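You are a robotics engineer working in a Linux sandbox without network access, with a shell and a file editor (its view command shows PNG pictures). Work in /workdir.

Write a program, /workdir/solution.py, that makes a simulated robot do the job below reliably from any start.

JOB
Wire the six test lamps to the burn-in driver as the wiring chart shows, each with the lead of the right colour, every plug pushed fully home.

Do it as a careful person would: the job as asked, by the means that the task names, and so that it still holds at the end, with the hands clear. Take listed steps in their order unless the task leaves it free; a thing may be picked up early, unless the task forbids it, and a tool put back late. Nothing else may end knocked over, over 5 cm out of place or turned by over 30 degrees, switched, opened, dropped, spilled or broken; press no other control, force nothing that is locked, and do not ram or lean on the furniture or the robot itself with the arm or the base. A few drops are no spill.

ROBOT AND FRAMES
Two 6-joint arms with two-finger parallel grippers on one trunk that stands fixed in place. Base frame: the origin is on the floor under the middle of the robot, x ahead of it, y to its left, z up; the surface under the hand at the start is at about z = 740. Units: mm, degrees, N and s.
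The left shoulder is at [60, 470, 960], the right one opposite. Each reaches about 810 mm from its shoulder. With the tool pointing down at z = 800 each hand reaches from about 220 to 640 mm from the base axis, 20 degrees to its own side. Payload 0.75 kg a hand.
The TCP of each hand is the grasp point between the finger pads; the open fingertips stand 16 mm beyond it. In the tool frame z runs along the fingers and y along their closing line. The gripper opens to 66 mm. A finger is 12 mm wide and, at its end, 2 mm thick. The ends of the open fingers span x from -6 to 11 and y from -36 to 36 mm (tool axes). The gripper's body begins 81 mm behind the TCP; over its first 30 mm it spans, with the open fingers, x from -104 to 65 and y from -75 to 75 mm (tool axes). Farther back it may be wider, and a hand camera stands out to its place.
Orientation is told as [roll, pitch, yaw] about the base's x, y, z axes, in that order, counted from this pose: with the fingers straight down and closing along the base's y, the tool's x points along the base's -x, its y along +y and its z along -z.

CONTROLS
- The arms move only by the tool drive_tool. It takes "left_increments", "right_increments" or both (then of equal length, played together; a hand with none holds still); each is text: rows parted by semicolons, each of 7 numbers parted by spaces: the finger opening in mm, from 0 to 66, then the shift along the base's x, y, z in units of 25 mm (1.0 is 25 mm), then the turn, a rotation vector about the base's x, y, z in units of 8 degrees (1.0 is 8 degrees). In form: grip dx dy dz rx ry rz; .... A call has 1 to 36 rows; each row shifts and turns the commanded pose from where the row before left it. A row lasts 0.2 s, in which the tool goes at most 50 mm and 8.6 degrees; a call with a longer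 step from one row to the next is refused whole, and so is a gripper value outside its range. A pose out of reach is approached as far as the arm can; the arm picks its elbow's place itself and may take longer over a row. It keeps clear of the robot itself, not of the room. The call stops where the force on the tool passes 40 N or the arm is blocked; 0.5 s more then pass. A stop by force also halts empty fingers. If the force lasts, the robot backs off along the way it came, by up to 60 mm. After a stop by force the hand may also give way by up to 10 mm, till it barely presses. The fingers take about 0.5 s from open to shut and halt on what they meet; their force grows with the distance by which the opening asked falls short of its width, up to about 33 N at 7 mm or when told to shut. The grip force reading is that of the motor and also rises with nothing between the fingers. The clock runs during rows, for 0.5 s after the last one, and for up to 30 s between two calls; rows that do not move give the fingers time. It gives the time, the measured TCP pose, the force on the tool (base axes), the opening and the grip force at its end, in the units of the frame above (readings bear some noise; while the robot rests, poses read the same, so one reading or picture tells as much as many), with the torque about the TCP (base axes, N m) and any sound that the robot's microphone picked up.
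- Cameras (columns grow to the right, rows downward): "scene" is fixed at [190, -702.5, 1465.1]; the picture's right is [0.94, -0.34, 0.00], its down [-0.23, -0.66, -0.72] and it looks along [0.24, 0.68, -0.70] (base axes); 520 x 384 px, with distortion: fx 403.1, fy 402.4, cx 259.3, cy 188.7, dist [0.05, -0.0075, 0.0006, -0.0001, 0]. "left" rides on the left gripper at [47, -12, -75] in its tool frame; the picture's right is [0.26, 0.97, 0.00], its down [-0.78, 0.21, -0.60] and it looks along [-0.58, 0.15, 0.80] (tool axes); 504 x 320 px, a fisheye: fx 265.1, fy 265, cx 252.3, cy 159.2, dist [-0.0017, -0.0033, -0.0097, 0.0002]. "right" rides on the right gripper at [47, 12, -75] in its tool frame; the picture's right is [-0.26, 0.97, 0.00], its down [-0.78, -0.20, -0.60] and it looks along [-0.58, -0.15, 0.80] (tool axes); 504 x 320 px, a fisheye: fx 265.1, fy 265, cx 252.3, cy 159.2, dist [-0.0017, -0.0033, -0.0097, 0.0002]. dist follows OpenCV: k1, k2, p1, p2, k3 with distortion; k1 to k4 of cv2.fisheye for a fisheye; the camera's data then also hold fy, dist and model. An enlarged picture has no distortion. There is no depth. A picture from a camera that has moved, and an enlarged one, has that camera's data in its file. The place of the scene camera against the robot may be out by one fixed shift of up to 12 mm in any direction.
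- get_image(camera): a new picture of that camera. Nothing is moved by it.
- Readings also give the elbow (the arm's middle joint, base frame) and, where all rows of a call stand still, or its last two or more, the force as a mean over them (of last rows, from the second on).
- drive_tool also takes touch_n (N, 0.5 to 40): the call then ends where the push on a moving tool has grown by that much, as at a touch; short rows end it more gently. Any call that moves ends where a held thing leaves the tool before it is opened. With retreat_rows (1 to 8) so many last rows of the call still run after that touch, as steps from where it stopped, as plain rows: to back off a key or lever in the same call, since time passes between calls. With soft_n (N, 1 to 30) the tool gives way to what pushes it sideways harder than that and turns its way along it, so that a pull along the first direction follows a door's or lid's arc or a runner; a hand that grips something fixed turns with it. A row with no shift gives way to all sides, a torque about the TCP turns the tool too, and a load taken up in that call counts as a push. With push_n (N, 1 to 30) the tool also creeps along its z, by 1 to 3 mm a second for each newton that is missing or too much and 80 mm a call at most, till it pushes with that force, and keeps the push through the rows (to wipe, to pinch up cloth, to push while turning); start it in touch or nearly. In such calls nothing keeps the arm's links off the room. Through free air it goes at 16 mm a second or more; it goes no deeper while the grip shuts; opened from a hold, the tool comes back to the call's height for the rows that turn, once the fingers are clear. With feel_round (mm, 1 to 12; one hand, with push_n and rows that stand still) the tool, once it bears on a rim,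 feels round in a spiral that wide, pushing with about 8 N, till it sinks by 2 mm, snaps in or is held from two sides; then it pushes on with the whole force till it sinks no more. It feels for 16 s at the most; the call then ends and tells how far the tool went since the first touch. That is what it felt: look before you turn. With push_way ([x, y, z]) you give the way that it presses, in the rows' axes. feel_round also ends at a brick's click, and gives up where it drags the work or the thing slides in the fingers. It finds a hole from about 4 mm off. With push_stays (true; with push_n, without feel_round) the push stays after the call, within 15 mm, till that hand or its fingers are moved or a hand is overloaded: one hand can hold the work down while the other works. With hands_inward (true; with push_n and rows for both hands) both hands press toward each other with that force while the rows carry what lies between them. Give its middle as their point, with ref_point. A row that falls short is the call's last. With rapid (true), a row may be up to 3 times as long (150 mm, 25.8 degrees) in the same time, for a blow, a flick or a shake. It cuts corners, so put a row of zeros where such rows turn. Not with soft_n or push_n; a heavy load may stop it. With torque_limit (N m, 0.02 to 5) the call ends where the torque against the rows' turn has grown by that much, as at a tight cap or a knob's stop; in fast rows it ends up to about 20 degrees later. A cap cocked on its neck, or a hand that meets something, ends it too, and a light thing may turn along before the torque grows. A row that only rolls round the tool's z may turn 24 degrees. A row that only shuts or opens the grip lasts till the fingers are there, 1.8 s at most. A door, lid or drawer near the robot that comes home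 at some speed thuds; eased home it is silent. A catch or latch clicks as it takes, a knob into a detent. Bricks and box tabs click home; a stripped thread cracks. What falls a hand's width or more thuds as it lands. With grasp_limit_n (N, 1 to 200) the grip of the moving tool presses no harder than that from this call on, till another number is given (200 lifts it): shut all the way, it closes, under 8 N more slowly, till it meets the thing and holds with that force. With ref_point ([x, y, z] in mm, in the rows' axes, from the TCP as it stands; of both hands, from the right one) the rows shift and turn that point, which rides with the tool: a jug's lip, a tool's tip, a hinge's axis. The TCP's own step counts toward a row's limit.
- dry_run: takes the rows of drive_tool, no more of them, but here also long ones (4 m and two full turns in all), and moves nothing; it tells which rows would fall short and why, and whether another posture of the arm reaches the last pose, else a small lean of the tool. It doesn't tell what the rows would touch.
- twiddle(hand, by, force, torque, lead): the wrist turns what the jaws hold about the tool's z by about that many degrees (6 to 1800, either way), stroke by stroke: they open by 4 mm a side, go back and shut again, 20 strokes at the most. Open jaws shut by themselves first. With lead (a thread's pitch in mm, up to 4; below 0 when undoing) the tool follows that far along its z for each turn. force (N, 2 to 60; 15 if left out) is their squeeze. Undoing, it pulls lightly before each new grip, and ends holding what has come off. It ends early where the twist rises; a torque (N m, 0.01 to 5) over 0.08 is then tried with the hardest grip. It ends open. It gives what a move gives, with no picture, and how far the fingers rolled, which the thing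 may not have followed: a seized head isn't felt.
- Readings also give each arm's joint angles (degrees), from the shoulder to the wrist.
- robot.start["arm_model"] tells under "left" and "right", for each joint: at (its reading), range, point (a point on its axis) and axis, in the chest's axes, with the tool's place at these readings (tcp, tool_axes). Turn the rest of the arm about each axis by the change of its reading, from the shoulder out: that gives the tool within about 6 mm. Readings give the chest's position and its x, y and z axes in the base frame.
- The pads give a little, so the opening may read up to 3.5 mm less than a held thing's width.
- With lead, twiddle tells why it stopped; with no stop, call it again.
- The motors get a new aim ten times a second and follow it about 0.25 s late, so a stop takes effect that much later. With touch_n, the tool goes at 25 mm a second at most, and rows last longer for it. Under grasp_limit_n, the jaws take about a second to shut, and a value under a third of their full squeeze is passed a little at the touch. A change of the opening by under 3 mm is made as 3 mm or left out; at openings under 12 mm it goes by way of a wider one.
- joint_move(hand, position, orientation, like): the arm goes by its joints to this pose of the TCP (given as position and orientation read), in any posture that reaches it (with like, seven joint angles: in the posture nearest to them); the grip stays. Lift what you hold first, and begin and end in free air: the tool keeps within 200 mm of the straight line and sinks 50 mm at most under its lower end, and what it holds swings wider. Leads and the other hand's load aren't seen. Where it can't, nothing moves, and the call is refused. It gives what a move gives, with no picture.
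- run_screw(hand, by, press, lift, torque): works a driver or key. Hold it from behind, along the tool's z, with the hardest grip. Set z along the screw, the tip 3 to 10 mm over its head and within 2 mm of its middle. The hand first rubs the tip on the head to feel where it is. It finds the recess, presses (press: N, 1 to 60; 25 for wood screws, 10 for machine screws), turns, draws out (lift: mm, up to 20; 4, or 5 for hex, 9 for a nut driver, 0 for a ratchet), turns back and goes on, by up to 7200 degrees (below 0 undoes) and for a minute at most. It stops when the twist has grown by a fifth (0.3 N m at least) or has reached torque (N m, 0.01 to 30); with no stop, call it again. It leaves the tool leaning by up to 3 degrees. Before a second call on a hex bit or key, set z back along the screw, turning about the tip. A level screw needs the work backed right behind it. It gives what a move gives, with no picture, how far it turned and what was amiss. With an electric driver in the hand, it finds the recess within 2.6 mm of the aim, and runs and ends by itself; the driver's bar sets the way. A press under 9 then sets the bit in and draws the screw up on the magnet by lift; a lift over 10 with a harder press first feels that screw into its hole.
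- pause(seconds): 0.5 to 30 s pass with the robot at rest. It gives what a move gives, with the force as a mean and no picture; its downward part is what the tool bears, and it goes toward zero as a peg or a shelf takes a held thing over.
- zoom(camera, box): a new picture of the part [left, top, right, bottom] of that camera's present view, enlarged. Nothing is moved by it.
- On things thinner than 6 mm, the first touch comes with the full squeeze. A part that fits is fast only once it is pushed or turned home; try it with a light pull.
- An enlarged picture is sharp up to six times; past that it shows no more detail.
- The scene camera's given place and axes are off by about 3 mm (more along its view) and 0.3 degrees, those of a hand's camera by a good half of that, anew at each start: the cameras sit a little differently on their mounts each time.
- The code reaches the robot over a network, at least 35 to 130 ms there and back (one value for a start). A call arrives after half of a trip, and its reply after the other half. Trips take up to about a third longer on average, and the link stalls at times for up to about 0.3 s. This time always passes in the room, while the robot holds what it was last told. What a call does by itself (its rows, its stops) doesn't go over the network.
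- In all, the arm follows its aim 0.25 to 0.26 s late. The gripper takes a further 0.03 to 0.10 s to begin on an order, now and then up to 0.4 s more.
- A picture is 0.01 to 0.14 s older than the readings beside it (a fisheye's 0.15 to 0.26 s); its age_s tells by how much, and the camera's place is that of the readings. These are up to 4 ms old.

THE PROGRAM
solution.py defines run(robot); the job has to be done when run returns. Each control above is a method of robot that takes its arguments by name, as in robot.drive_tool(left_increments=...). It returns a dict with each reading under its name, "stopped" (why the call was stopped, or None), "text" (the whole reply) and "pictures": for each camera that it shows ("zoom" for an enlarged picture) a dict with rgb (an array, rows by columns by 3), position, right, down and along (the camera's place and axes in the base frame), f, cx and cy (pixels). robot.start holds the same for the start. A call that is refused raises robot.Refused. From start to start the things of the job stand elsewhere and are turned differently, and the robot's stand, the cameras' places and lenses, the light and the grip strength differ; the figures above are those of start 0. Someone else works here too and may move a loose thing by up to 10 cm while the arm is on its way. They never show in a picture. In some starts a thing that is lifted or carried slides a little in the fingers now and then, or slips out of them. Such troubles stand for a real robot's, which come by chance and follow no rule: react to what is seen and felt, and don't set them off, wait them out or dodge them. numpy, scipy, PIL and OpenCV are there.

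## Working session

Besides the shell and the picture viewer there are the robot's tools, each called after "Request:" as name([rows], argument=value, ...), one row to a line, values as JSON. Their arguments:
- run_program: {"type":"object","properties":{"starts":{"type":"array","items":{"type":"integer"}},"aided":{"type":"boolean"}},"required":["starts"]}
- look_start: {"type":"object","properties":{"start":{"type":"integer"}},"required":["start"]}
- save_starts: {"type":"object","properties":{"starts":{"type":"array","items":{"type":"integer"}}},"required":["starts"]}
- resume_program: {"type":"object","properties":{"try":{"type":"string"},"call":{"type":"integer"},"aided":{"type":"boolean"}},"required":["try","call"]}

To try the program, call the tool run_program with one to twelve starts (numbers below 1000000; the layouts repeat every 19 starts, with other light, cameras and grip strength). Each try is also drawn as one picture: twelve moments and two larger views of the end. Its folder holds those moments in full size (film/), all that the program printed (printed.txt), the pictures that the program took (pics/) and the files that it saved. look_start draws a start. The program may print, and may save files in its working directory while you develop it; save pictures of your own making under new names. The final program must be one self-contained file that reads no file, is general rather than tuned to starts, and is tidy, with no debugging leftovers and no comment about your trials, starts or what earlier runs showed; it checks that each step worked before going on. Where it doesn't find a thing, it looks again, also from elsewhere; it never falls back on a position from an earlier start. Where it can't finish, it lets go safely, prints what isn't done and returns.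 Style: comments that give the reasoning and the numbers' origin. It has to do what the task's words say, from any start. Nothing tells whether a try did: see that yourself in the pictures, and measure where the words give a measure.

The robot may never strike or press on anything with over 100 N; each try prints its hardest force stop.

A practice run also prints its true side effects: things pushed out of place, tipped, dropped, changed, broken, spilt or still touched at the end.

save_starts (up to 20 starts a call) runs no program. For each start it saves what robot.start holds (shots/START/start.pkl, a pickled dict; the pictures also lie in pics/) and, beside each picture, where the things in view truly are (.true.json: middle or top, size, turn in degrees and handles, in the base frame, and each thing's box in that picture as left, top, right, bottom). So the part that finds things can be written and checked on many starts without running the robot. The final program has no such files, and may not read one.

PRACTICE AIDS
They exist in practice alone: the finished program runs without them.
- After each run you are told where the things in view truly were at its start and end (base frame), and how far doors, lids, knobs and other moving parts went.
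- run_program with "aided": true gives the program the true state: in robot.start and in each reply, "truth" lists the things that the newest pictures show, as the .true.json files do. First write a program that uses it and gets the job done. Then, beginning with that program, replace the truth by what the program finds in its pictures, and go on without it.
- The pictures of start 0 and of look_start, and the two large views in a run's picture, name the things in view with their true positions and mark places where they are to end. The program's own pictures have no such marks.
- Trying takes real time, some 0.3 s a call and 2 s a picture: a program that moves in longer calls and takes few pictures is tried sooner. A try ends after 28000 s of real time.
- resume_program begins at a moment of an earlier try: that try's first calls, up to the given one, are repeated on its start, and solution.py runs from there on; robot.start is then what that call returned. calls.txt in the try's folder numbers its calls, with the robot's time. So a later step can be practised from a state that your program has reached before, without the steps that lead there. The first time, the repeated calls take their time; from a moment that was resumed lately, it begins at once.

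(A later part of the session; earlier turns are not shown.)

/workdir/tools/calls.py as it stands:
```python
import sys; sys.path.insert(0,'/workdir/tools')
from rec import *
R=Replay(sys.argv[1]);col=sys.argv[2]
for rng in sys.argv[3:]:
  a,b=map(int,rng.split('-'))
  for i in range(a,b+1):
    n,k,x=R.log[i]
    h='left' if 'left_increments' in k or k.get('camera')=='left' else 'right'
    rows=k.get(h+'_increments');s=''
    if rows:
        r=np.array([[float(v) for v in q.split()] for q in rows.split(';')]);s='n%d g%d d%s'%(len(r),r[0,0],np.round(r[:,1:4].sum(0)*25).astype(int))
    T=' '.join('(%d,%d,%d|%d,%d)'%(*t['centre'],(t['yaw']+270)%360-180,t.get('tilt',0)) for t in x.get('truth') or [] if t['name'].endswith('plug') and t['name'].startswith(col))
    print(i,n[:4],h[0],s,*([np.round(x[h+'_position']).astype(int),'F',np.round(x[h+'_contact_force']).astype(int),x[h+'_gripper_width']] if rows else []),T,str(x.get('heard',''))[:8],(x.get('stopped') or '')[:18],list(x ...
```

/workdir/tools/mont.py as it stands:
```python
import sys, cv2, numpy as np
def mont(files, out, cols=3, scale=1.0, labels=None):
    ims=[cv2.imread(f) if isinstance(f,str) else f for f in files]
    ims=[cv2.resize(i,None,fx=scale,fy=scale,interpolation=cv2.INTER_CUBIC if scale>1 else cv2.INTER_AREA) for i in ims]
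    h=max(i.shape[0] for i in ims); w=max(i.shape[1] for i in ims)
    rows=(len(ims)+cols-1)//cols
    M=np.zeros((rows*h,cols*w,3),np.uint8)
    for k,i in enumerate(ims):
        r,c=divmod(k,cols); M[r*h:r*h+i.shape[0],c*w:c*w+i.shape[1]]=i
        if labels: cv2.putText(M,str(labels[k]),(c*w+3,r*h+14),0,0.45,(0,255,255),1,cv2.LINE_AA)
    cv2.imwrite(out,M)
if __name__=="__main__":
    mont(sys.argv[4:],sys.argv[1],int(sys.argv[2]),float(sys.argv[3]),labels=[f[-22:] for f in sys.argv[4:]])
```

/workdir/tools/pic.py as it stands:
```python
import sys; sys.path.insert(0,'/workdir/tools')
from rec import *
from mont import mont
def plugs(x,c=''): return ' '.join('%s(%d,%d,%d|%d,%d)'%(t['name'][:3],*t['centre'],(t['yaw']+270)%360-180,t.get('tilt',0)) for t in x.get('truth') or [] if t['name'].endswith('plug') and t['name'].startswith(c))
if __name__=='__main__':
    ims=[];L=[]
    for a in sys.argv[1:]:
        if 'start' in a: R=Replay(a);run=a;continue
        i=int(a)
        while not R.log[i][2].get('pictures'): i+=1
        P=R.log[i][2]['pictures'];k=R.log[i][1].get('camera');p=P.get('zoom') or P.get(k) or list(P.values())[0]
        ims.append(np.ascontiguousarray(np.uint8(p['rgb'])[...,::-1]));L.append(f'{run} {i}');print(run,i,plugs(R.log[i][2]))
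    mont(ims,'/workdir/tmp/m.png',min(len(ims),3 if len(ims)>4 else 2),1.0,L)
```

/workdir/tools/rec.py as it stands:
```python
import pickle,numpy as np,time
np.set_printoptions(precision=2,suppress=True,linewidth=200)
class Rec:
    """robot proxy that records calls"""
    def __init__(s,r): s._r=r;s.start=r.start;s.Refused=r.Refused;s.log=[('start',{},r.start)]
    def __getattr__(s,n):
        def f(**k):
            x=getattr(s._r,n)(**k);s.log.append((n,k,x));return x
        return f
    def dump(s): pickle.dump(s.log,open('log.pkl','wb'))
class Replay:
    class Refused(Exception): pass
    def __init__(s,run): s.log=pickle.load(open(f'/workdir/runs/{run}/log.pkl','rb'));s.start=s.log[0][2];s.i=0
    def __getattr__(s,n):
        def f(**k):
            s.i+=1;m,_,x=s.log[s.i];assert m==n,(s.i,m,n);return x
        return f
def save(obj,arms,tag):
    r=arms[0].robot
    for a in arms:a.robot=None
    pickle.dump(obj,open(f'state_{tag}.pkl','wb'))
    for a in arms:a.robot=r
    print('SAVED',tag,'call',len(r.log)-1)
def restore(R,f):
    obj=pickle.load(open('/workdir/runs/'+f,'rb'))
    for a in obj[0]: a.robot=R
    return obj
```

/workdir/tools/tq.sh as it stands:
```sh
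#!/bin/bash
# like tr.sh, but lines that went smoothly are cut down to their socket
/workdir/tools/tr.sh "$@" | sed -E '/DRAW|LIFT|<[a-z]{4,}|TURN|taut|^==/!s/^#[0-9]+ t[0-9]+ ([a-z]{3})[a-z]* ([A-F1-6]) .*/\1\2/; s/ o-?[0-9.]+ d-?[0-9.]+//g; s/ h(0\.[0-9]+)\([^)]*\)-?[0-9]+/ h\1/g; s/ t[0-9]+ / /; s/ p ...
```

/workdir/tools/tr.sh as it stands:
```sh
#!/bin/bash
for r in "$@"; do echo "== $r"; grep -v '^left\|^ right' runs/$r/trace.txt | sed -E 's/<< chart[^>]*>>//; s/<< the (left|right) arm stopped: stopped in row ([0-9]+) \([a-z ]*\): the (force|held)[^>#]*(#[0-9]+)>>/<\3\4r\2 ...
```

Request:
run_program(starts=[95,96,98,99,100,101,104,107,108,111,112,113], aided=true)

```text
start 95: the program ran to its end; ended at 838 s after 616 calls; force stops 0; side effects: none; picture: runs/030_start95/film.png
truly, at the start (base frame, mm): red lead middle [332.0, 166.0, 745.0]; red plug middle [446.0, 146.0, 747.0], turned -117.0 degrees; red plug middle [445.0, 91.0, 747.0], turned -116.0 degrees; yellow lead middle [291.0, 231.0, 744.0]; yellow plug middle [430.0, 257.0, 747.0], turned -90.0 degrees; yellow plug middle [395.0, 195.0, 747.0], turned -84.0 degrees; blue lead middle [348.0, 21.0, 743.0]; blue plug middle [473.0, 45.0, 747.0], turned -93.0 degrees; blue plug middle [470.0, -15.0, 747.0], turned -93.0 degrees; white lead middle [271.0, -367.0, 743.0]; white plug middle [387.0, -314.0, 747.0], turned -79.0 degrees; white plug middle [398.0, -373.0, 747.0], turned -79.0 degrees; green lead middle [358.0, -130.0, 743.0]; green plug middle [483.0, -102.0, 747.0], turned -91.0 degrees; green plug middle [480.0, -163.0, 747.0], turned -92.0 degrees; black lead middle [276.0, -220.0, 760.0]
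truly, at the end (base frame, mm): red lead middle [402.0, 130.0, 759.0]; red plug middle [517.0, 220.0, 785.0], turned -90.0 degrees; red plug middle [516.0, 50.0, 784.0], turned -91.0 degrees; yellow lead middle [398.0, 71.0, 763.0]; yellow plug middle [517.0, 140.0, 785.0], turned -90.0 degrees; yellow plug middle [517.0, 10.0, 784.0], turned -91.0 degrees; blue lead middle [432.0, 135.0, 768.0]; blue plug middle [517.0, 300.0, 785.0], turned -89.0 degrees; white lead middle [412.0, -195.0, 764.0]; white plug middle [517.0, -320.0, 785.0], turned -90.0 degrees; green lead middle [421.0, -254.0, 765.0]; green plug middle [517.0, -400.0, 785.0], turned -90.0 degrees; black lead middle [408.0, -176.0, 762.0]; spot reflector middle [505.0, 661.0, 757.0], turned -90.0 degrees; spot reflector middle [505.0, 743.0, 757.0], turned -90.0 degrees
#617 All twelve plugs are home.
#617 t 837.7 real 1216 heard [] snaps 12

start 96: the program ran to its end; ended at 799 s after 606 calls; force stops 0; side effects: none; picture: runs/030_start96/film.png
truly, at the start (base frame, mm): red lead middle [294.0, 73.0, 743.0]; red plug middle [402.0, 140.0, 747.0], turned -72.0 degrees; red plug middle [421.0, 84.0, 747.0], turned -72.0 degrees; yellow lead middle [302.0, 297.0, 743.0]; yellow plug middle [420.0, 249.0, 747.0], turned -126.0 degrees; yellow plug middle [385.0, 200.0, 747.0], turned -126.0 degrees; blue lead middle [368.0, 59.0, 747.0]; blue plug middle [493.0, 43.0, 747.0], turned -112.0 degrees; blue plug middle [471.0, -13.0, 747.0], turned -112.0 degrees; white lead middle [362.0, -363.0, 743.0]; white plug middle [480.0, -318.0, 747.0], turned -83.0 degrees; white plug middle [488.0, -378.0, 747.0], turned -83.0 degrees; green lead middle [332.0, -132.0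, 743.0]; green plug middle [456.0, -103.0, 747.0], turned -90.0 degrees; green plug middle [455.0, -163.0, 747.0], turned -90.0 degrees; black lead middle [327.0, -273.0, 743.0]
truly, at the end (base frame, mm): red lead middle [401.0, 135.0, 760.0]; red plug middle [517.0, 220.0, 785.0], turned -90.0 degrees; yellow lead middle [398.0, 78.0, 765.0]; yellow plug middle [517.0, 140.0, 785.0], turned -90.0 degrees; yellow plug middle [517.0, 10.0, 785.0], turned -90.0 degrees; blue lead middle [432.0, 135.0, 765.0]; blue plug middle [517.0, 300.0, 785.0], turned -90.0 degrees; blue plug middle [517.0, -30.0, 785.0], turned -90.0 degrees; white lead middle [411.0, -195.0, 765.0]; white plug middle [517.0, -70.0, 785.0], turned -88.0 degrees; white plug middle [517.0, -320.0, 785.0], turned -90.0 degrees; green lead middle [420.0, -254.0, 767.0]; green plug middle [517.0, -110.0, 785.0], turned -89.0 degrees; green plug middle [517.0, -400.0, 785.0], turned -90.0 degrees; black lead middle [397.0, -186.0, 761.0]; black plug middle [517.0, -150.0, 785.0], turned -90.0 degrees
#607 All twelve plugs are home.
#607 t 799.0 real 1202 heard [] snaps 12

start 98: the program ran to its end; ended at 814 s after 616 calls; force stops 0; side effects: none; picture: runs/030_start98/film.png
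truly, at the start (base frame, mm): red lead middle [359.0, 145.0, 743.0]; red plug middle [482.0, 176.0, 747.0], turned -89.0 degrees; red plug middle [483.0, 116.0, 747.0], turned -90.0 degrees; yellow lead middle [284.0, 313.0, 743.0]; yellow plug middle [409.0, 296.0, 747.0], turned -111.0 degrees; yellow plug middle [387.0, 240.0, 747.0], turned -112.0 degrees; blue lead middle [324.0, 29.0, 744.0]; blue plug middle [451.0, 48.0, 747.0], turned -96.0 degrees; blue plug middle [443.0, -12.0, 747.0], turned -97.0 degrees; white lead middle [338.0, -368.0, 743.0]; white plug middle [457.0, -348.0, 747.0], turned -94.0 degrees; white plug middle [465.0, -409.0, 747.0], turned -101.0 degrees; green lead middle [302.0, -39.0, 744.0]; green plug middle [423.0, -50.0, 747.0], turned -109.0 degrees; green plug middle [413.0, -110.0, 747.0], turned -111.0 degrees; black lead middle [328.0, -228.0, 745.0]
truly, at the end (base frame, mm): red lead middle [402.0, 135.0, 758.0]; red plug middle [517.0, 220.0, 785.0], turned -90.0 degrees; yellow lead middle [398.0, 72.0, 764.0]; yellow plug middle [517.0, 140.0, 785.0], turned -90.0 degrees; blue lead middle [431.0, 134.0, 766.0]; blue plug middle [517.0, 300.0, 785.0], turned -89.0 degrees; white lead middle [416.0, -204.0, 765.0]; white plug middle [516.0, -320.0, 784.0], turned -90.0 degrees; green lead middle [419.0, -251.0, 764.0]; green plug middle [516.0, -111.0, 785.0], turned -88.0 degrees; green plug middle [516.0, -399.0, 785.0], turned -93.0 degrees; black lead middle [406.0, -197.0, 763.0]; black plug middle [517.0, -150.0, 785.0], turned 90.0 degrees; black plug middle [517.0, -240.0, 785.0], turned 90.0 degrees; red filter middle [410.0, 661.0, 746.0], turned -90.0 degrees; spot reflector middle [505.0, 661.0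, 757.0], turned -90.0 degrees
#137 the fingers do not get down beside the blue plug
#617 All twelve plugs are home.
#617 t 814.3 real 1252 heard [] snaps 12

start 99: the program ran to its end; ended at 1146 s after 879 calls; force stops 0; side effects: none; picture: runs/030_start99/film.png
truly, at the start (base frame, mm): red lead middle [318.0, 196.0, 745.0]; red plug middle [434.0, 167.0, 747.0], turned -125.0 degrees; red plug middle [418.0, 107.0, 747.0], turned -124.0 degrees; yellow lead middle [324.0, 213.0, 744.0]; yellow plug middle [434.0, 279.0, 747.0], turned -75.0 degrees; yellow plug middle [444.0, 232.0, 747.0], turned -62.0 degrees; blue lead middle [274.0, -38.0, 743.0]; blue plug middle [390.0, 20.0, 747.0], turned -73.0 degrees; blue plug middle [395.0, -23.0, 747.0], turned -70.0 degrees; white lead middle [332.0, -401.0, 745.0]; white plug middle [434.0, -325.0, 747.0], turned 134.0 degrees; white plug middle [438.0, -373.0, 748.0], turned 89.0 degrees; green lead middle [349.0, -112.0, 743.0]; green plug middle [470.0, -75.0, 747.0], turned -82.0 degrees; green plug middle [474.0, -135.0, 747.0], turned -90.0 degrees; black lead middle [297.0, -259.0, 743.0]
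truly, at the end (base frame, mm): red lead middle [402.0, 131.0, 759.0]; red plug middle [517.0, 220.0, 785.0], turned -90.0 degrees; red plug middle [517.0, 50.0, 785.0], turned -91.0 degrees; yellow lead middle [398.0, 66.0, 765.0]; yellow plug middle [517.0, 140.0, 785.0], turned -90.0 degrees; yellow plug middle [516.0, 10.0, 785.0], turned -89.0 degrees; blue lead middle [431.0, 135.0, 767.0]; blue plug middle [517.0, 299.0, 785.0], turned -88.0 degrees; blue plug middle [517.0, -30.0, 785.0], turned -90.0 degrees; white lead middle [436.0, -193.0, 770.0]; white plug middle [517.0, -320.0, 785.0], turned 89.0 degrees; green lead middle [421.0, -255.0, 761.0]; green plug middle [517.0, -400.0, 785.0], turned -91.0 degrees; black lead middle [396.0, -199.0, 763.0]; red filter middle [410.0, 661.0, 746.0], turned -90.0 degrees; spot reflector middle [505.0, 661.0, 757.0], turned -90.0 degrees
#523 the plug has slid too far in the fingers
#708 the right arm stopped: stopped in row 2 (right hand): the held thing left the tool; the commanded pose is now 
#792 the right arm stopped: stopped in row 2 (right hand): the held thing left the tool; the commanded pose is now 
#880 All twelve plugs are home.
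#880 t 1146.1 real 1737 heard [] snaps 12

start 100: the program ran to its end; ended at 1001 s after 754 calls; force stops 0; side effects: none; picture: runs/030_start100/film.png
truly, at the start (base frame, mm): red lead middle [279.0, 146.0, 744.0]; red plug middle [401.0, 121.0, 747.0], turned -113.0 degrees; red plug middle [384.0, 75.0, 747.0], turned -112.0 degrees; yellow lead middle [324.0, 199.0, 744.0]; yellow plug middle [442.0, 247.0, 747.0], turned -81.0 degrees; yellow plug middle [449.0, 189.0, 747.0], turned -84.0 degrees; blue lead middle [308.0, -42.0, 744.0]; blue plug middle [421.0, 16.0, 747.0], turned -71.0 degrees; blue plug middle [434.0, -36.0, 747.0], turned -77.0 degrees; white lead middle [310.0, -356.0, 743.0]; white plug middle [437.0, -356.0, 747.0], turned -104.0 degrees; white plug middle [423.0, -414.0, 747.0], turned -104.0 degrees; green lead middle [293.0, -118.0, 744.0]; green plug middle [415.0, -106.0, 747.0], turned -98.0 degrees; green plug middle [416.0, -162.0, 747.0], turned -101.0 degrees; black lead middle [323.0, -250.0, 743.0]
truly, at the end (base frame, mm): red lead middle [401.0, 135.0, 763.0]; red plug middle [517.0, 220.0, 785.0], turned -90.0 degrees; red plug middle [517.0, 50.0, 785.0], turned -90.0 degrees; yellow lead middle [400.0, 83.0, 759.0]; yellow plug middle [517.0, 140.0, 785.0], turned -90.0 degrees; yellow plug middle [517.0, 10.0, 785.0], turned -91.0 degrees; blue lead middle [432.0, 135.0, 765.0]; blue plug middle [517.0, 300.0, 785.0], turned 90.0 degrees; blue plug middle [516.0, -29.0, 785.0], turned -92.0 degrees; white lead middle [411.0, -195.0, 766.0]; white plug middle [517.0, -70.0, 785.0], turned -89.0 degrees; white plug middle [517.0, -320.0, 785.0], turned -90.0 degrees; green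 lead middle [420.0, -248.0, 769.0]; green plug middle [517.0, -110.0, 785.0], turned -89.0 degrees; green plug middle [516.0, -399.0, 785.0], turned -92.0 degrees; black lead middle [396.0, -190.0, 761.0]
#755 All twelve plugs are home.
#755 t 1001.2 real 1556 heard [] snaps 12

start 101: the program ran to its end; ended at 995 s after 720 calls; force stops 0; side effects: none; picture: runs/030_start101/film.png
truly, at the start (base frame, mm): red lead middle [327.0, 85.0, 745.0]; red plug middle [413.0, 176.0, 747.0], turned -58.0 degrees; red plug middle [449.0, 125.0, 747.0], turned -57.0 degrees; yellow lead middle [355.0, 255.0, 743.0]; yellow plug middle [478.0, 284.0, 747.0], turned -91.0 degrees; yellow plug middle [478.0, 224.0, 747.0], turned -91.0 degrees; blue lead middle [342.0, 100.0, 744.0]; blue plug middle [465.0, 55.0, 747.0], turned -124.0 degrees; blue plug middle [422.0, 6.0, 747.0], turned -122.0 degrees; white lead middle [356.0, -393.0, 743.0]; white plug middle [476.0, -353.0, 747.0], turned -85.0 degrees; white plug middle [481.0, -413.0, 747.0], turned -85.0 degrees; green lead middle [296.0, -81.0, 743.0]; green plug middle [423.0, -71.0, 747.0], turned -99.0 degrees; green plug middle [413.0, -131.0, 747.0], turned -99.0 degrees; black lead middle [361.0, -191.0, 743.0]
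truly, at the end (base frame, mm): red lead middle [401.0, 132.0, 761.0]; red plug middle [517.0, 220.0, 785.0], turned -90.0 degrees; yellow lead middle [397.0, 78.0, 765.0]; yellow plug middle [517.0, 140.0, 785.0], turned -90.0 degrees; yellow plug middle [517.0, 10.0, 785.0], turned -91.0 degrees; blue lead middle [430.0, 135.0, 772.0]; blue plug middle [517.0, 300.0, 785.0], turned -90.0 degrees; blue plug middle [517.0, -30.0, 785.0], turned -91.0 degrees; white lead middle [424.0, -229.0, 764.0]; white plug middle [515.0, -71.0, 785.0], turned -87.0 degrees; white plug middle [517.0, -320.0, 785.0], turned -90.0 degrees; green lead middle [418.0, -267.0, 779.0]; green plug middle [517.0, -110.0, 785.0], turned -89.0 degrees; green plug middle [517.0, -400.0, 785.0], turned -90.0 degrees; black lead middle [424.0, -252.0, 772.0]; black plug middle [517.0, -150.0, 785.0], turned -89.0 degrees
#258 the right arm stopped: stopped in row 2 (right hand): the held thing left the tool; the commanded pose is now 
#351 the plug does not lie in the fingers as it should
#371 the right arm stopped: stopped in row 1 (right hand): the held thing left the tool; the commanded pose is now 
#388 the right arm stopped: stopped in row 2 (right hand): the held thing left the tool; the commanded pose is now 
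#721 All twelve plugs are home.
#721 t 994.8 real 1533 heard ['pop'] snaps 13

start 104: the program ran to its end; ended at 841 s after 632 calls; force stops 0; side effects: none; picture: runs/030_start104/film.png
truly, at the start (base frame, mm): red lead middle [300.0, 114.0, 743.0]; red plug middle [434.0, 137.0, 747.0], turned -89.0 degrees; red plug middle [411.0, 67.0, 747.0], turned -94.0 degrees; yellow lead middle [360.0, 340.0, 743.0]; yellow plug middle [484.0, 316.0, 747.0], turned -115.0 degrees; yellow plug middle [459.0, 261.0, 747.0], turned -115.0 degrees; blue lead middle [315.0, 34.0, 743.0]; blue plug middle [441.0, 33.0, 747.0], turned -101.0 degrees; blue plug middle [430.0, -24.0, 747.0], turned -107.0 degrees; white lead middle [322.0, -406.0, 743.0]; white plug middle [440.0, -359.0, 747.0], turned -82.0 degrees; white plug middle [449.0, -418.0, 747.0], turned -82.0 degrees; green lead middle [364.0, -132.0, 743.0]; green plug middle [486.0, -97.0, 747.0], turned -87.0 degrees; green plug middle [488.0, -155.0, 747.0], turned -91.0 degrees; black lead middle [350.0, -169.0, 745.0]
truly, at the end (base frame, mm): red lead middle [401.0, 136.0, 759.0]; red plug middle [517.0, 220.0, 785.0], turned -90.0 degrees; red plug middle [517.0, 50.0, 785.0], turned -92.0 degrees; yellow lead middle [397.0, 73.0, 765.0]; yellow plug middle [517.0, 140.0, 784.0], turned -91.0 degrees; yellow plug middle [516.0, 10.0, 784.0], turned -92.0 degrees; blue lead middle [433.0, 135.0, 765.0]; blue plug middle [517.0, 300.0, 785.0], turned -89.0 degrees; white lead middle [411.0, -194.0, 765.0]; white plug middle [516.0, -320.0, 784.0], turned -91.0 degrees; green lead middle [420.0, -254.0, 766.0]; green plug middle [517.0, -400.0, 785.0], turned -91.0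 degrees; black lead middle [397.0, -183.0, 761.0]; red filter middle [410.0, 661.0, 746.0], turned -90.0 degrees; spot reflector middle [505.0, 661.0, 757.0], turned -90.0 degrees; blue filter middle [410.0, 743.0, 746.0], turned -90.0 degrees
#633 All twelve plugs are home.
#633 t 840.9 real 1282 heard [] snaps 12

start 107: the program ran to its end; ended at 759 s after 562 calls; force stops 0; side effects: none; picture: runs/030_start107/film.png
truly, at the start (base frame, mm): red lead middle [288.0, 88.0, 744.0]; red plug middle [387.0, 165.0, 747.0], turned -66.0 degrees; red plug middle [415.0, 113.0, 747.0], turned -68.0 degrees; yellow lead middle [328.0, 260.0, 743.0]; yellow plug middle [447.0, 304.0, 747.0], turned -83.0 degrees; yellow plug middle [454.0, 244.0, 747.0], turned -83.0 degrees; blue lead middle [297.0, 23.0, 744.0]; blue plug middle [423.0, 41.0, 747.0], turned -93.0 degrees; blue plug middle [417.0, -19.0, 747.0], turned -96.0 degrees; white lead middle [289.0, -335.0, 744.0]; white plug middle [408.0, -337.0, 747.0], turned -107.0 degrees; white plug middle [410.0, -389.0, 747.0], turned -103.0 degrees; green lead middle [347.0, -89.0, 743.0]; green plug middle [472.0, -67.0, 747.0], turned -94.0 degrees; green plug middle [468.0, -127.0, 747.0], turned -94.0 degrees; black lead middle [322.0, -264.0, 744.0]
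truly, at the end (base frame, mm): red lead middle [401.0, 137.0, 761.0]; red plug middle [517.0, 220.0, 785.0], turned -90.0 degrees; red plug middle [516.0, 51.0, 784.0], turned -93.0 degrees; yellow lead middle [398.0, 83.0, 764.0]; yellow plug middle [517.0, 140.0, 785.0], turned -90.0 degrees; yellow plug middle [517.0, 10.0, 785.0], turned -91.0 degrees; blue lead middle [431.0, 134.0, 769.0]; blue plug middle [517.0, 300.0, 785.0], turned -90.0 degrees; blue plug middle [517.0, -30.0, 785.0], turned -90.0 degrees; white lead middle [414.0, -204.0, 765.0]; white plug middle [516.0, -71.0, 786.0], turned -88.0 degrees; white plug middle [517.0, -320.0, 785.0], turned -90.0 degrees; green lead middle [421.0, -246.0, 766.0]; green plug middle [517.0, -110.0, 785.0], turned -90.0 degrees; green plug middle [517.0, -400.0, 785.0], turned -91.0 degrees; black lead middle [397.0, -192.0, 760.0]
#563 All twelve plugs are home.
#563 t 759.4 real 1206 heard [] snaps 12

start 108: the program ran to its end; ended at 831 s after 645 calls; force stops 0; side effects: none; picture: runs/030_start108/film.png
truly, at the start (base frame, mm): red lead middle [309.0, 159.0, 743.0]; red plug middle [441.0, 148.0, 747.0], turned -109.0 degrees; red plug middle [412.0, 92.0, 747.0], turned -101.0 degrees; yellow lead middle [276.0, 191.0, 744.0]; yellow plug middle [384.0, 257.0, 747.0], turned -72.0 degrees; yellow plug middle [403.0, 200.0, 747.0], turned -71.0 degrees; blue lead middle [346.0, 5.0, 743.0]; blue plug middle [467.0, 45.0, 747.0], turned -85.0 degrees; blue plug middle [472.0, -14.0, 747.0], turned -85.0 degrees; white lead middle [280.0, -415.0, 743.0]; white plug middle [358.0, -315.0, 747.0], turned -51.0 degrees; white plug middle [395.0, -362.0, 747.0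], turned -52.0 degrees; green lead middle [346.0, -125.0, 743.0]; green plug middle [465.0, -80.0, 747.0], turned -83.0 degrees; green plug middle [472.0, -140.0, 747.0], turned -83.0 degrees; black lead middle [331.0, -308.0, 743.0]
truly, at the end (base frame, mm): red lead middle [401.0, 135.0, 763.0]; red plug middle [517.0, 220.0, 785.0], turned -90.0 degrees; red plug middle [517.0, 50.0, 785.0], turned -90.0 degrees; yellow lead middle [398.0, 74.0, 763.0]; yellow plug middle [517.0, 10.0, 785.0], turned -91.0 degrees; blue lead middle [433.0, 135.0, 765.0]; blue plug middle [517.0, 300.0, 785.0], turned -90.0 degrees; blue plug middle [517.0, -30.0, 785.0], turned -90.0 degrees; white lead middle [412.0, -198.0, 763.0]; white plug middle [516.0, -70.0, 784.0], turned -89.0 degrees; white plug middle [516.0, -320.0, 785.0], turned -90.0 degrees; green lead middle [421.0, -254.0, 763.0]; green plug middle [517.0, -110.0, 785.0], turned -89.0 degrees; green plug middle [517.0, -400.0, 785.0], turned -90.0 degrees; black lead middle [401.0, -206.0, 760.0]; black plug middle [516.0, -151.0, 785.0], turned -88.0 degrees
#646 All twelve plugs are home.
#646 t 831.2 real 1266 heard [] snaps 12

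start 111: the program ran to its end; ended at 1168 s after 862 calls; force stops 1, the hardest at 42 N; side effects: none; picture: runs/030_start111/film.png
truly, at the start (base frame, mm): red lead middle [293.0, 131.0, 743.0]; red plug middle [416.0, 165.0, 747.0], turned -88.0 degrees; red plug middle [418.0, 105.0, 747.0], turned -88.0 degrees; yellow lead middle [266.0, 308.0, 743.0]; yellow plug middle [386.0, 267.0, 747.0], turned -122.0 degrees; yellow plug middle [354.0, 216.0, 747.0], turned -122.0 degrees; blue lead middle [356.0, 3.0, 743.0]; blue plug middle [482.0, 25.0, 747.0], turned -94.0 degrees; blue plug middle [478.0, -35.0, 747.0], turned -94.0 degrees; white lead middle [337.0, -350.0, 743.0]; white plug middle [463.0, -335.0, 747.0], turned -97.0 degrees; white plug middle [456.0, -394.0, 747.0], turned -97.0 degrees; green lead middle [358.0, -145.0, 744.0]; green plug middle [472.0, -102.0, 747.0], turned -83.0 degrees; green plug middle [487.0, -144.0, 747.0], turned -83.0 degrees; black lead middle [350.0, -177.0, 745.0]
truly, at the end (base frame, mm): red lead middle [402.0, 133.0, 760.0]; red plug middle [517.0, 220.0, 785.0], turned -90.0 degrees; yellow lead middle [442.0, 37.0, 764.0]; yellow plug middle [517.0, 140.0, 785.0], turned -90.0 degrees; yellow plug middle [517.0, 10.0, 785.0], turned -91.0 degrees; blue lead middle [433.0, 136.0, 763.0]; blue plug middle [517.0, 300.0, 785.0], turned -90.0 degrees; white lead middle [412.0, -201.0, 767.0]; white plug middle [517.0, -320.0, 785.0], turned -90.0 degrees; green lead middle [435.0, -252.0, 772.0]; green plug middle [517.0, -400.0, 785.0], turned -89.0 degrees; black lead middle [397.0, -184.0, 767.0]; black plug middle [517.0, -240.0, 785.0], turned -90.0 degrees;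 red filter middle [410.0, 661.0, 746.0], turned -90.0 degrees; spot reflector middle [505.0, 661.0, 757.0], turned -90.0 degrees; blue filter middle [410.0, 743.0, 746.0], turned -90.0 degrees
#564 the fingers do not get down beside the green plug
#692 the plug did not go home in socket F
#726 the plug did not go home in socket F
#783 the plug does not lie in the fingers as it should
#863 All twelve plugs are home.
#863 t 1167.7 real 1852 heard ['pop'] snaps 13

start 112: the program ran to its end; ended at 1550 s after 1123 calls; force stops 8, the hardest at 40 N; side effects: none; picture: runs/030_start112/film.png
truly, at the start (base frame, mm): red lead middle [286.0, 128.0, 743.0]; red plug middle [413.0, 133.0, 747.0], turned -101.0 degrees; red plug middle [401.0, 74.0, 747.0], turned -101.0 degrees; yellow lead middle [321.0, 246.0, 743.0]; yellow plug middle [445.0, 274.0, 747.0], turned -91.0 degrees; yellow plug middle [444.0, 213.0, 747.0], turned -91.0 degrees; blue lead middle [292.0, -44.0, 744.0]; blue plug middle [400.0, 23.0, 747.0], turned -74.0 degrees; blue plug middle [419.0, -33.0, 747.0], turned -75.0 degrees; white lead middle [316.0, -368.0, 743.0]; white plug middle [443.0, -355.0, 747.0], turned -98.0 degrees; white plug middle [434.0, -414.0, 747.0], turned -98.0 degrees; green lead middle [294.0, -77.0, 744.0]; green plug middle [420.0, -79.0, 747.0], turned -106.0 degrees; green plug middle [407.0, -137.0, 747.0], turned -100.0 degrees; black lead middle [361.0, -189.0, 743.0]
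truly, at the end (base frame, mm): red lead middle [272.0, 134.0, 743.0]; red plug middle [413.0, 134.0, 747.0], turned -98.0 degrees; red plug middle [372.0, 96.0, 747.0], turned -83.0 degrees; yellow lead middle [397.0, 72.0, 765.0]; yellow plug middle [517.0, 140.0, 785.0], turned -90.0 degrees; yellow plug middle [517.0, 10.0, 784.0], turned -90.0 degrees; blue lead middle [443.0, -37.0, 765.0]; blue plug middle [405.0, 2.0, 748.0], turned -67.0 degrees; blue plug middle [481.0, -8.0, 761.0], turned 12.0 degrees; white lead middle [311.0, -370.0, 743.0]; white plug middle [424.0, -397.0, 747.0], turned -126.0 degrees; white plug middle [428.0, -426.0, 747.0], turned -104.0 degrees; green lead middle [452.0, -217.0, 768.0]; green plug middle [516.0, -110.0, 785.0], turned -91.0 degrees; green plug middle [515.0, -399.0, 785.0], turned -92.0 degrees; black lead middle [362.0, -349.0, 745.0]
#154 the plug did not go home in socket F
#319 the right arm stopped: stopped in row 18 (right hand): the force on the tool passed its limit at 40 N (the rea
#579 the right arm stopped: stopped in row 17 (right hand): the force on the tool passed its limit at 40 N (the rea
#620 the blue plug is no longer where it was seen
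#635 the left arm stopped: stopped in row 12 (left hand): the force on the tool passed its limit at 40 N (the readi
#650 the left arm stopped: stopped in row 11 (left hand): the force on the tool passed its limit at 40 N (the readi
#673 the plug did not come out of socket 3
#685 the plug did not go home in socket 3
#688 the fingers closed to 0.3 mm, which is no plug
#711 the plug does not lie in the fingers as it should
#764 the plug does not lie in the fingers as it should
#801 the plug did not go home in socket 3
#853 the fingers did not catch the blue cable
#884 the blue plug is no longer where it was seen
#954 the blue plug lies out of reach
#962 the blue plug lies out of reach
#1021 the right arm stopped: stopped in row 2 (right hand): the held thing left the tool; the commanded pose is now 
#1076 the right arm stopped: stopped in row 8 (right hand): the force on the tool passed its limit at 40 N (the read
#1117 the right arm stopped: stopped in row 2 (right hand): the held thing left the tool; the commanded pose is now 
#1120 the robot refused a call: dev time limit
#1124 Not done: no plug is home in 1, 3, 4, 6, A, B, D, E.
#1124 t 1549.9 real 2481 heard ['pop', 'pop'] snaps 6

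start 113: the program ran to its end; ended at 755 s after 583 calls; force stops 0; side effects: none; picture: runs/030_start113/film.png
truly, at the start (base frame, mm): red lead middle [314.0, 170.0, 743.0]; red plug middle [440.0, 181.0, 747.0], turned -99.0 degrees; red plug middle [431.0, 121.0, 747.0], turned -99.0 degrees; yellow lead middle [308.0, 255.0, 743.0]; yellow plug middle [430.0, 290.0, 747.0], turned -87.0 degrees; yellow plug middle [432.0, 230.0, 747.0], turned -87.0 degrees; blue lead middle [364.0, 91.0, 743.0]; blue plug middle [494.0, 92.0, 747.0], turned -108.0 degrees; blue plug middle [475.0, 35.0, 747.0], turned -108.0 degrees; white lead middle [327.0, -371.0, 743.0]; white plug middle [437.0, -308.0, 747.0], turned -74.0 degrees; white plug middle [454.0, -366.0, 747.0], turned -74.0 degrees; green lead middle [311.0, -153.0, 744.0]; green plug middle [431.0, -106.0, 747.0], turned -81.0 degrees; green plug middle [435.0, -165.0, 747.0], turned -86.0 degrees; black lead middle [324.0, -228.0, 744.0]
truly, at the end (base frame, mm): red lead middle [401.0, 135.0, 759.0]; red plug middle [517.0, 220.0, 785.0], turned -90.0 degrees; red plug middle [517.0, 50.0, 785.0], turned -91.0 degrees; yellow lead middle [397.0, 72.0, 763.0]; yellow plug middle [516.0, 140.0, 784.0], turned -90.0 degrees; blue lead middle [431.0, 133.0, 769.0]; blue plug middle [517.0, 300.0, 785.0], turned -89.0 degrees; white lead middle [417.0, -219.0, 786.0]; white plug middle [517.0, -320.0, 785.0], turned -90.0 degrees; green lead middle [417.0, -252.0, 787.0]; green plug middle [517.0, -110.0, 785.0], turned -89.0 degrees; green plug middle [517.0, -400.0, 785.0], turned -90.0 degrees; black lead middle [414.0, -231.0, 771.0]; black plug middle [517.0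, -150.0, 785.0], turned -90.0 degrees; black plug middle [517.0, -240.0, 785.0], turned -90.0 degrees; red filter middle [410.0, 661.0, 746.0], turned -90.0 degrees
#255 the right arm stopped: stopped in row 2 (right hand): the held thing left the tool; the commanded pose is now 
#584 All twelve plugs are home.
#584 t 755.0 real 1160 heard [] snaps 12
```

```bash
cd /workdir; tools/tq.sh 030_start112 | cut -c1-210 | head -32; head -3 runs/030_start112/trace.txt | tail -1 | cut -c150-600; tools/tq.sh 030_start98 030_start100 | cut -c1-200
```

```text
== 030_start112
gre5 #121 green F r (414,-142,10) c0.1 cl89 cr0.2 h0.72 F7:5.2 F17:1.3 F20:-21.7 <plug did not go home in sock#154> IF:-13.7 
#155 green F r (496,-399,-40) c0.9 cl195 cr1.1 DRAW n64 c1.6 (468,-371) (-15,-88) p1.9 3.5 7 
greF #266 blue A l (405,-88,76) cinf cl49 cr0.1 DRAW n66 c2.0 (395,-123) (-56,20) p0.5 3.5 6 
#289 blue 3 r (430,-94,94) c0.6 cl0 cr0.4 LIFT [439.  40.] 18 <force#319r18> 
yel2 yelC #381 blue 3 r (443,2,46) c0.9 cl97 cr1.1 DRAW n66 c1.5 (423,-35) (-22,-39) p1.8 3.5 6 
#405 blue 3 r (423,3,46) c0.8 cl98 cr0.3 DRAW n66 c1.4 (405,-35) (-42,-15) p1.9 2.3 33 
blu3 #456 blue A l (366,-69,106) cinf cl0 cr0.0 DRAW n66 c4.8 (377,-107) (-7,44) p2.9 3.5 6 
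#474 blue A l (373,-57,104) cinf cl0 cr0.0 DRAW n64 c4.3 (383,-95) (-7,44) p2.5 3.5 6 
#493 blue A l (382,-48,104) cinf cl0 cr0.0 TURN right 35 (415.2,-19.9,743.5) 
#518 blue A l (403,-42,78) cinf cl0 cr0.1 DRAW n51 c4.0 (397,-77) (-42,15) p2.1 2.6 4 
#538 blue A l (362,-40,106) cinf cl0 cr0.0 DRAW n56 c3.0 (372,-77) (-7,44) p2.8 2.6 4 
#557 F-14:2.6 F-20:42.3 LIFT [396. -19.] 4 <force#579r17> 
blu3 #614 blue A l (440,44,-142) c2.3 cl8 cr0.3 <blue plug is no longer where#620> 
#619 blue A l (445,49,44) c1.6 cl0 cr0.3 <force#635r12> IA:18.0 
#640 blue A l (441,87,52) c0.8 cl0 cr0.2 <force#650r11> IA:18.2 
#655 F-14:24.7 <plug did not come out of soc#673> 
#675 F20:-26.1S <plug did not go home in sock#685> <fingers closed to 0.3 mm, wh#688> I3:9.8 
#692 blue 3 l (442,98,44) c1.9 cl0 cr0.3 h0.24 <plug does not lie in the fin#711> I3:10.7 
#717 black D r (442,-257,78) c0.0 cl52 cr0.1 DRAW n66 c0.8 (431,-291) (-10,-59) p0.2 3.2 7 
#751 blue 3 l (445,83,4) c1.5 cl0 cr0.2 h0.38 <plug does not lie in the fin#764> I3:10.3 
#770 blue 3 l (443,61,-20) c1.6 cl52 cr0.2 h0.40 taut [ 0.9 -1.8] F7:2.7 F20:-25.8 <plug did not go home in sock#801> I3:-13.5 
#803 blue A l (373,4,104) c4.8 cl88 cr0.0 DRAW n35 c2.3 (403,-65) (-34,-28) p0.5 2.0 1 p0.5 2.6 2 
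#832 blue A l (395,2,96) cinf cl74 cr0.1 DRAW n27 c2.7 (428,-69) (-34,-28) p0.2 2.3 2 p0.3 2.9 1 <fingers did not catch the bl#853> 
#855 blue A l (397,-7,96) cinf cl3 cr0.1 TURN right 35 (416.2,-20.9,743.5) <blue plug is no longer where#884> 
#883 blue A l (393,-8,74) c4.6 cl6 cr0.1 DRAW n50 c2.2 (401,-60) (-45,-0) p3.8 3.2 1 p3.5 2.9 3 
#916 blue A l (318,-39,132) cinf cl0 cr0.0 DRAW n37 c1.9 (360,-72) (-7,-44) p0.7 3.8 6 
#947 blue A l (490,-1,-140) cinf cl43 cr54.9 <blue plug lies out of reach #954> 
#953 blue A l (490,-4,-148) cinf cl52 cr43.1 <blue plug lies out of reach #962> 
#961 blue A l (338,-20,120) cinf cl0 cr0.0 DRAW n35 c1.7 (364,-58) (-7,44) p0.9 2.3 1 p0.5 4.3 7 
#994 blue A l (350,-6,120) cinf cl0 cr0.0 DRAW n35 c1.9 (372,-45) (-45,-0) p0.7 2.3 0 p0.4 2.9 6 <held#1021r2> 
#1023 blue A l (351,-4,120) cinf cl0 cr0.0 TURN right 30 (416.2,-20.7,743.5) 
1,74,-12) (413,133,-12) yel (445,274,0) (444,213,0) blu (394,20,16) (412,-36,14) <gre gre (413,-83,-18) (400,-141,-10) <blu whi (434,-357,-6) (426,-417,-8) bla (474,-148,0) (475,-208,0) 
== 030_start98
blu3 #127 blue A l (452,53,-12) c0.3 cl0 cr0.1 <fingers do not get down besi#137> 
#139 blue A l (473,65,2) c0.5 cl0 cr0.2 DRAW n66 c1.8 (430,63) (-34,28) p2.5 2.4 28 
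#160 blue A l (448,106,18) c0.2 cl242 cr0.1 DRAW n62 c1.5 (413,95) (-22,-39) p0.8 2.2 28 
bluA #231 green F r (397,-97,-58) c0.4 cl8 cr0.0 LIFT [387. -81.] 50 gre(298,-11,868) h0.75 F7:6.6 F17:0.2! F20:-0.5 IF:-0.7 [gre517] 
gre5 bla6 blaD whi4 #396 white E r (461,-397,-56) c0.3 cl116 cr9.3 DRAW n62 c1.2 (418,-326) (-98,35) p0.5 3.6 6 TIGHT 79 
#419 white E r (391,-375,-68) c0.1 cl30 cr0.1 DRAW n66 c0.6 (377,-341) (-34,28) p0.5 3.8 5 
whiE redB red1 yel2 yelC == 030_start100
gre5 greF #172 blue 3 r (427,-63,78) c0.6 cl0 cr0.2 LIFT [361.  40.] 15 blu(390,-117,854) h0.58 F7:7.2 F17:0.6! F20:-0.7 I3:0.9 [blu517] 
#215 blue A l (462,-42,20) c3.9 cl57 cr1.3 DRAW n66 c2.7 (337,20) (-23,132) p0.6 3.4 8 TIGHT 54 
#239 blue A l (465,-43,-2) c2.8 cl0 cr1.5 DRAW n66 c2.7 (353,59) (-84,-30) p-0.1 3.4 5 TIGHT 26 
bluA #292 red 1 l (387,91,-18) c0.5 cl102 cr0.0 DRAW n45 c0.5 (352,102) (-22,-39) p-0.4 3.4 6 
yel2 #343 yellow C l (442,263,42) c0.0 cl180 cr0.2 DRAW n66 c0.8 (412,237) (-57,-48) p-0.3 2.3 31 
yelC bla6 blaD #485 red B l (420,46,-6) c0.1 cl185 cr0.2 DRAW n66 c2.1 (300,109) (-37,65) p0.0 3.4 6 
#511 red 1 l (360,39,-36) c0.5 cl64 cr0.0 DRAW n43 c0.9 (324,67) (-15,-88) p-0.3 3.2 6 
#547 red B l (351,64,-58) c0.1 cl97 cr0.0 DRAW n42 c2.2 (307,127) (-20,118) p-0.1 3.4 6 
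redB red1 #639 white 4 r (433,-349,-16) c0.6 cl105 cr0.2 DRAW n66 c1.5 (399,-341) (-56,20) p-0.8 3.4 5 
whi4 whiE 
```

```bash
cd /workdir && python3 tools/calls.py 030_start112 blu 305-322 570-580 | cut -c1-150; python3 tools/calls.py 030_start112 gre 140-154 | cut -c1-150; grep '^#1[789]\|^#2[0-5]' runs/030_start112/trace.txt | cut -c1-700; python3 tools/pic.py 030_start112 123 156 268 291 383 616
```

```text
305 get_ r  (347,-69,747|101,90) (436,-91,747|94,90)   ['right']
306 driv r n5 g66 d[  1 -91  -4] [ 313 -286  924] F [14  8  1] 65.8 (347,-69,747|101,90) (436,-91,747|94,90)   
307 get_ r  (347,-69,747|101,90) (436,-91,747|94,90)   ['right']
308 driv r n5 g66 d[  0 -92  -3] [ 312 -378  923] F [15  5 -1] 65.8 (347,-69,747|101,90) (436,-91,747|94,90)   
309 get_ r  (347,-69,747|101,90) (436,-91,747|94,90)   ['right']
310 driv r n20 g50 d[130 252 -98] [ 440 -131  825] F [-13  -8   4] 49.6 (347,-69,747|101,90) (436,-91,747|94,90)   
311 get_ r  (347,-69,747|101,90) (436,-91,747|94,90)   ['right']
312 driv r n9 g3 d[  1  40 -28] [438 -90 780] F [17 11 -8] 3.8 (347,-69,747|101,90) (436,-91,747|94,90)   
313 driv r n1 g25 d[0 0 0] [439 -91 780] F [ 11   9 -10] 24.9 (347,-69,747|101,90) (436,-91,747|94,90)   
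314 driv r n4 g25 d[ -7  -2 -42] [438 -90 762] F [4 4 5] 24.9 (347,-69,747|102,90) (436,-91,747|94,90)   
315 driv r n2 g25 d[ 6  4 24] [438 -92 763] F [14 10 -9] 24.9 (347,-69,747|102,90) (436,-91,747|94,90)   
316 driv r n3 g0 d[0 0 0] [438 -92 763] F [12  7 -4] 12.5 (347,-69,747|102,90) (436,-92,747|94,90)   
317 driv r n21 g0 d[-36  -4 161] [406 -94 939] F [ -9 -17  -3] 12.5 (342,-80,755|136,53) (412,-98,924|1,90)   
318 driv r n22 g0 d[-12 -16 378] [ 426 -105 1180] F [ 0 -5 -5] 12.5 (437,-176,816|169,1) (443,-100,1162|1,156)  stopped in row 18  
319 driv r n22 g0 d[  17   22 -423] [430 -75 777] F [-14  -5  12] 12.5 (385,-69,747|98,90) (429,-77,758|94,132)   
320 driv r n1 g0 d[-8 16 15] [428 -72 780] F [-13 -10   3] 12.5 (385,-69,747|98,90) (427,-74,761|94,130)   
321 driv r n2 g22 d[0 0 0] [426 -71 780] F [-10  -7   3] 22.3 (386,-69,747|98,90) (448,5,747|42,90)   
322 driv r n4 g22 d[ -1 -22  57] [426 -90 821] F [15 11 -8] 22.3 (386,-69,747|98,90) (448,5,747|42,90)   
570 driv r n5 g30 d[ 15  17 -38] [512 -32 798] F [-15 -14   5] 29.9 (370,-42,750|103,76) (517,-30,785|0,90)   
571 driv r n3 g0 d[0 0 0] [512 -32 798] F [-16 -16   5] 12.5 (370,-42,750|103,75) (517,-30,785|-1,90)   
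572 driv r n5 g0 d[-22   7   4] [512 -36 797] F [31 14 -9] 12.5 (370,-42,750|103,75) (514,-30,785|0,91)   
573 driv r n5 g0 d[18 -7 -7] [510 -32 798] F [-15 -16   4] 12.5 (370,-42,750|103,75) (514,-30,785|0,91)   
574 driv r n5 g0 d[-32  13   0] [473 -18 778] F [15 15 -3] 12.5 (370,-42,750|103,78) (475,-12,766|2,90) pop  
575 driv r n5 g0 d[ -8 -12  -1] [466 -34 782] F [-6 -8  1] 12.5 (370,-43,749|102,82) (471,-32,769|-1,94)   
576 driv r n5 g0 d[15  2 29] [479 -32 799] F [-2 -1 -5] 12.5 (370,-43,749|102,81) (483,-30,786|0,94)   
577 driv r n10 g0 d[-81  -5 139] [405 -33 942] F [-1 -2 -9] 12.5 (370,-35,751|99,68) (413,-36,930|1,101)   
578 driv r n22 g0 d[-13 -19 359] [ 432  -43 1156] F [ 3 -3 -3] 12.5 (424,-99,797|179,17) (445,-40,1147|10,144)  stopped in row 17  
579 driv r n14 g0 d[  19   24 -401] [437 -18 771] F [-13 -18   8] 12.5 (444,-36,747|42,90) (443,-23,759|1,129)   
580 driv r n1 g0 d[-6  7  9] [437 -15 771] F [ 9 11  1] 12.5 (444,-35,748|46,90) (442,-19,759|1,129)   
140 driv r n4 g0 d[6 1 0] [ 499 -399  799] F [-14  -2   2] 12.5 (517,-110,785|0,90) (506,-400,788|0,88)   
141 driv r n2 g0 d[8 0 7] [ 500 -399  800] F [-24  -2   4] 12.5 (517,-110,785|0,90) (507,-399,789|0,88)   
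142 driv r n5 g0 d[  6 -11   6] [ 504 -404  801] F [-10   2   4] 12.2 (517,-110,785|0,90) (508,-399,789|0,86)   
143 driv r n5 g0 d[-10  13 -13] [ 505 -399  800] F [-16  -4   6] 12.5 (517,-110,785|0,90) (509,-400,788|-1,81)   
144 driv r n1 g0 d[1 0 1] [ 505 -399  801] F [-19  -4   5] 12.5 (517,-110,785|0,90) (509,-400,788|-1,81)   
145 driv r n2 g22 d[0 0 0] [ 505 -399  801] F [-7 -2  5] 22.3 (517,-110,785|0,90) (509,-396,781|-9,99)   
146 driv r n3 g22 d[-18   0  10] [ 488 -399  799] F [16  3 -7] 22.3 (517,-110,785|0,90) (510,-393,779|-17,106)   
147 driv r n1 g8 d[0 0 0] [ 488 -398  799] F [16  4 -7] 8.7 (517,-110,785|0,90) (510,-393,779|-17,106)   
148 driv r n3 g8 d[  8  -2 -12] [ 495 -400  799] F [-15  -2   3] 8.7 (517,-110,785|0,90) (510,-393,779|-17,106)   
149 driv r n5 g8 d[ 16 -12  16] [ 517 -410  816] F [4 1 3] 8.7 (517,-110,785|0,90) (510,-393,779|-18,107)   
150 driv r n5 g8 d[  6  14 -15] [ 519 -400  798] F [-15  -3   3] 8.7 (517,-110,785|0,90) (507,-399,747|-45,90)   
151 driv r n1 g8 d[ 1  0 -1] [ 519 -400  798] F [-14  -4   4] 8.7 (517,-110,785|0,90) (507,-399,747|-45,90)   
152 driv r n2 g22 d[0 0 0] [ 519 -399  798] F [-16  -3   4] 21.8 (517,-110,785|0,90) (507,-399,747|-45,90)   
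153 driv r n4 g22 d[-15   1  55] [ 507 -399  840] F [14  2 -8] 21.8 (517,-110,785|0,90) (507,-399,747|-45,90)   
154 driv r n7 g66 d[-10  10  41] [ 496 -387  895] F [-19  -4  -1] 66.1 (517,-110,785|0,90) (507,-399,747|-45,90)   
#199 t251 green F r (478,-481,-70) c1.5 p25 s30 cl5 cr0.3 o-0.2 d(0.2,0.8,0.9) h0.69(-2.2,0.4,0.0)0 b(-0.2,-0.5) F7:6.8 F17:3.6 F0:3.4 b(0.9,0.7) F20:1.2 F0:1.7 F26:0.9!S F0:1.6 F32:-5.8S F0:-2.6 IF:0.56(-0.2,0.8) [gre516] red (402,73,-12) (413,132,-10) yel (444,213,0) (446,273,0) blu (404,-89,76) (427,-107,90) <gre whi (420,-430,-14) (415,-399,-36) <bla bla 
030_start112 123 red(413,133,747|-11,90) red(401,74,747|-11,90) yel(445,274,747|-1,90) yel(444,213,747|-1,90) blu(443,21,747|49,90) blu(424,-35,747|53,90) whi(443,-355,747|-8,90) whi(434,-414,747|-8,90) gre(517,-110,785|0,90) gre(421,-139,747|10,90)
030_start112 157 red(413,133,747|-11,90) red(401,74,747|-11,90) yel(445,274,747|-1,90) yel(444,213,747|-1,90) blu(394,-67,747|78,90) blu(428,-76,747|85,90) whi(443,-355,747|-8,90) whi(434,-414,747|-8,90) gre(517,-110,785|0,90) gre(507,-399,747|-45,90)
030_start112 269 red(413,133,747|-11,90) red(401,74,747|-11,90) yel(445,274,747|-1,90) yel(444,213,747|-1,90) blu(411,-86,747|76,90) blu(434,-103,747|92,90) whi(424,-397,747|-38,90) whi(428,-426,747|-14,90) gre(517,-110,785|1,90) gre(516,-400,784|1,94)
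030_start112 291 red(413,133,747|-11,90) red(401,74,747|-11,90) yel(445,274,747|-1,90) yel(444,213,747|-1,90) blu(347,-69,747|101,90) blu(436,-91,747|94,90) whi(424,-397,747|-38,90) whi(428,-426,747|-14,90) gre(517,-110,785|1,90) gre(516,-400,784|0,93)
030_start112 384 red(413,133,747|-11,90) red(401,74,747|-11,90) yel(517,140,785|0,90) yel(517,10,785|0,91) blu(386,-69,747|98,90) blu(448,5,747|42,90) whi(424,-397,747|-38,90) whi(428,-426,747|-14,90) gre(516,-110,786|1,88) gre(516,-399,785|-3,89)
030_start112 617 red(413,133,747|-11,90) red(401,74,747|-11,90) yel(517,140,785|0,90) yel(517,10,785|-1,91) blu(516,-30,785|1,91) blu(444,48,748|41,90) whi(424,-397,747|-38,90) whi(428,-426,747|-14,90) gre(516,-110,785|0,90) gre(516,-399,785|-3,91)
```

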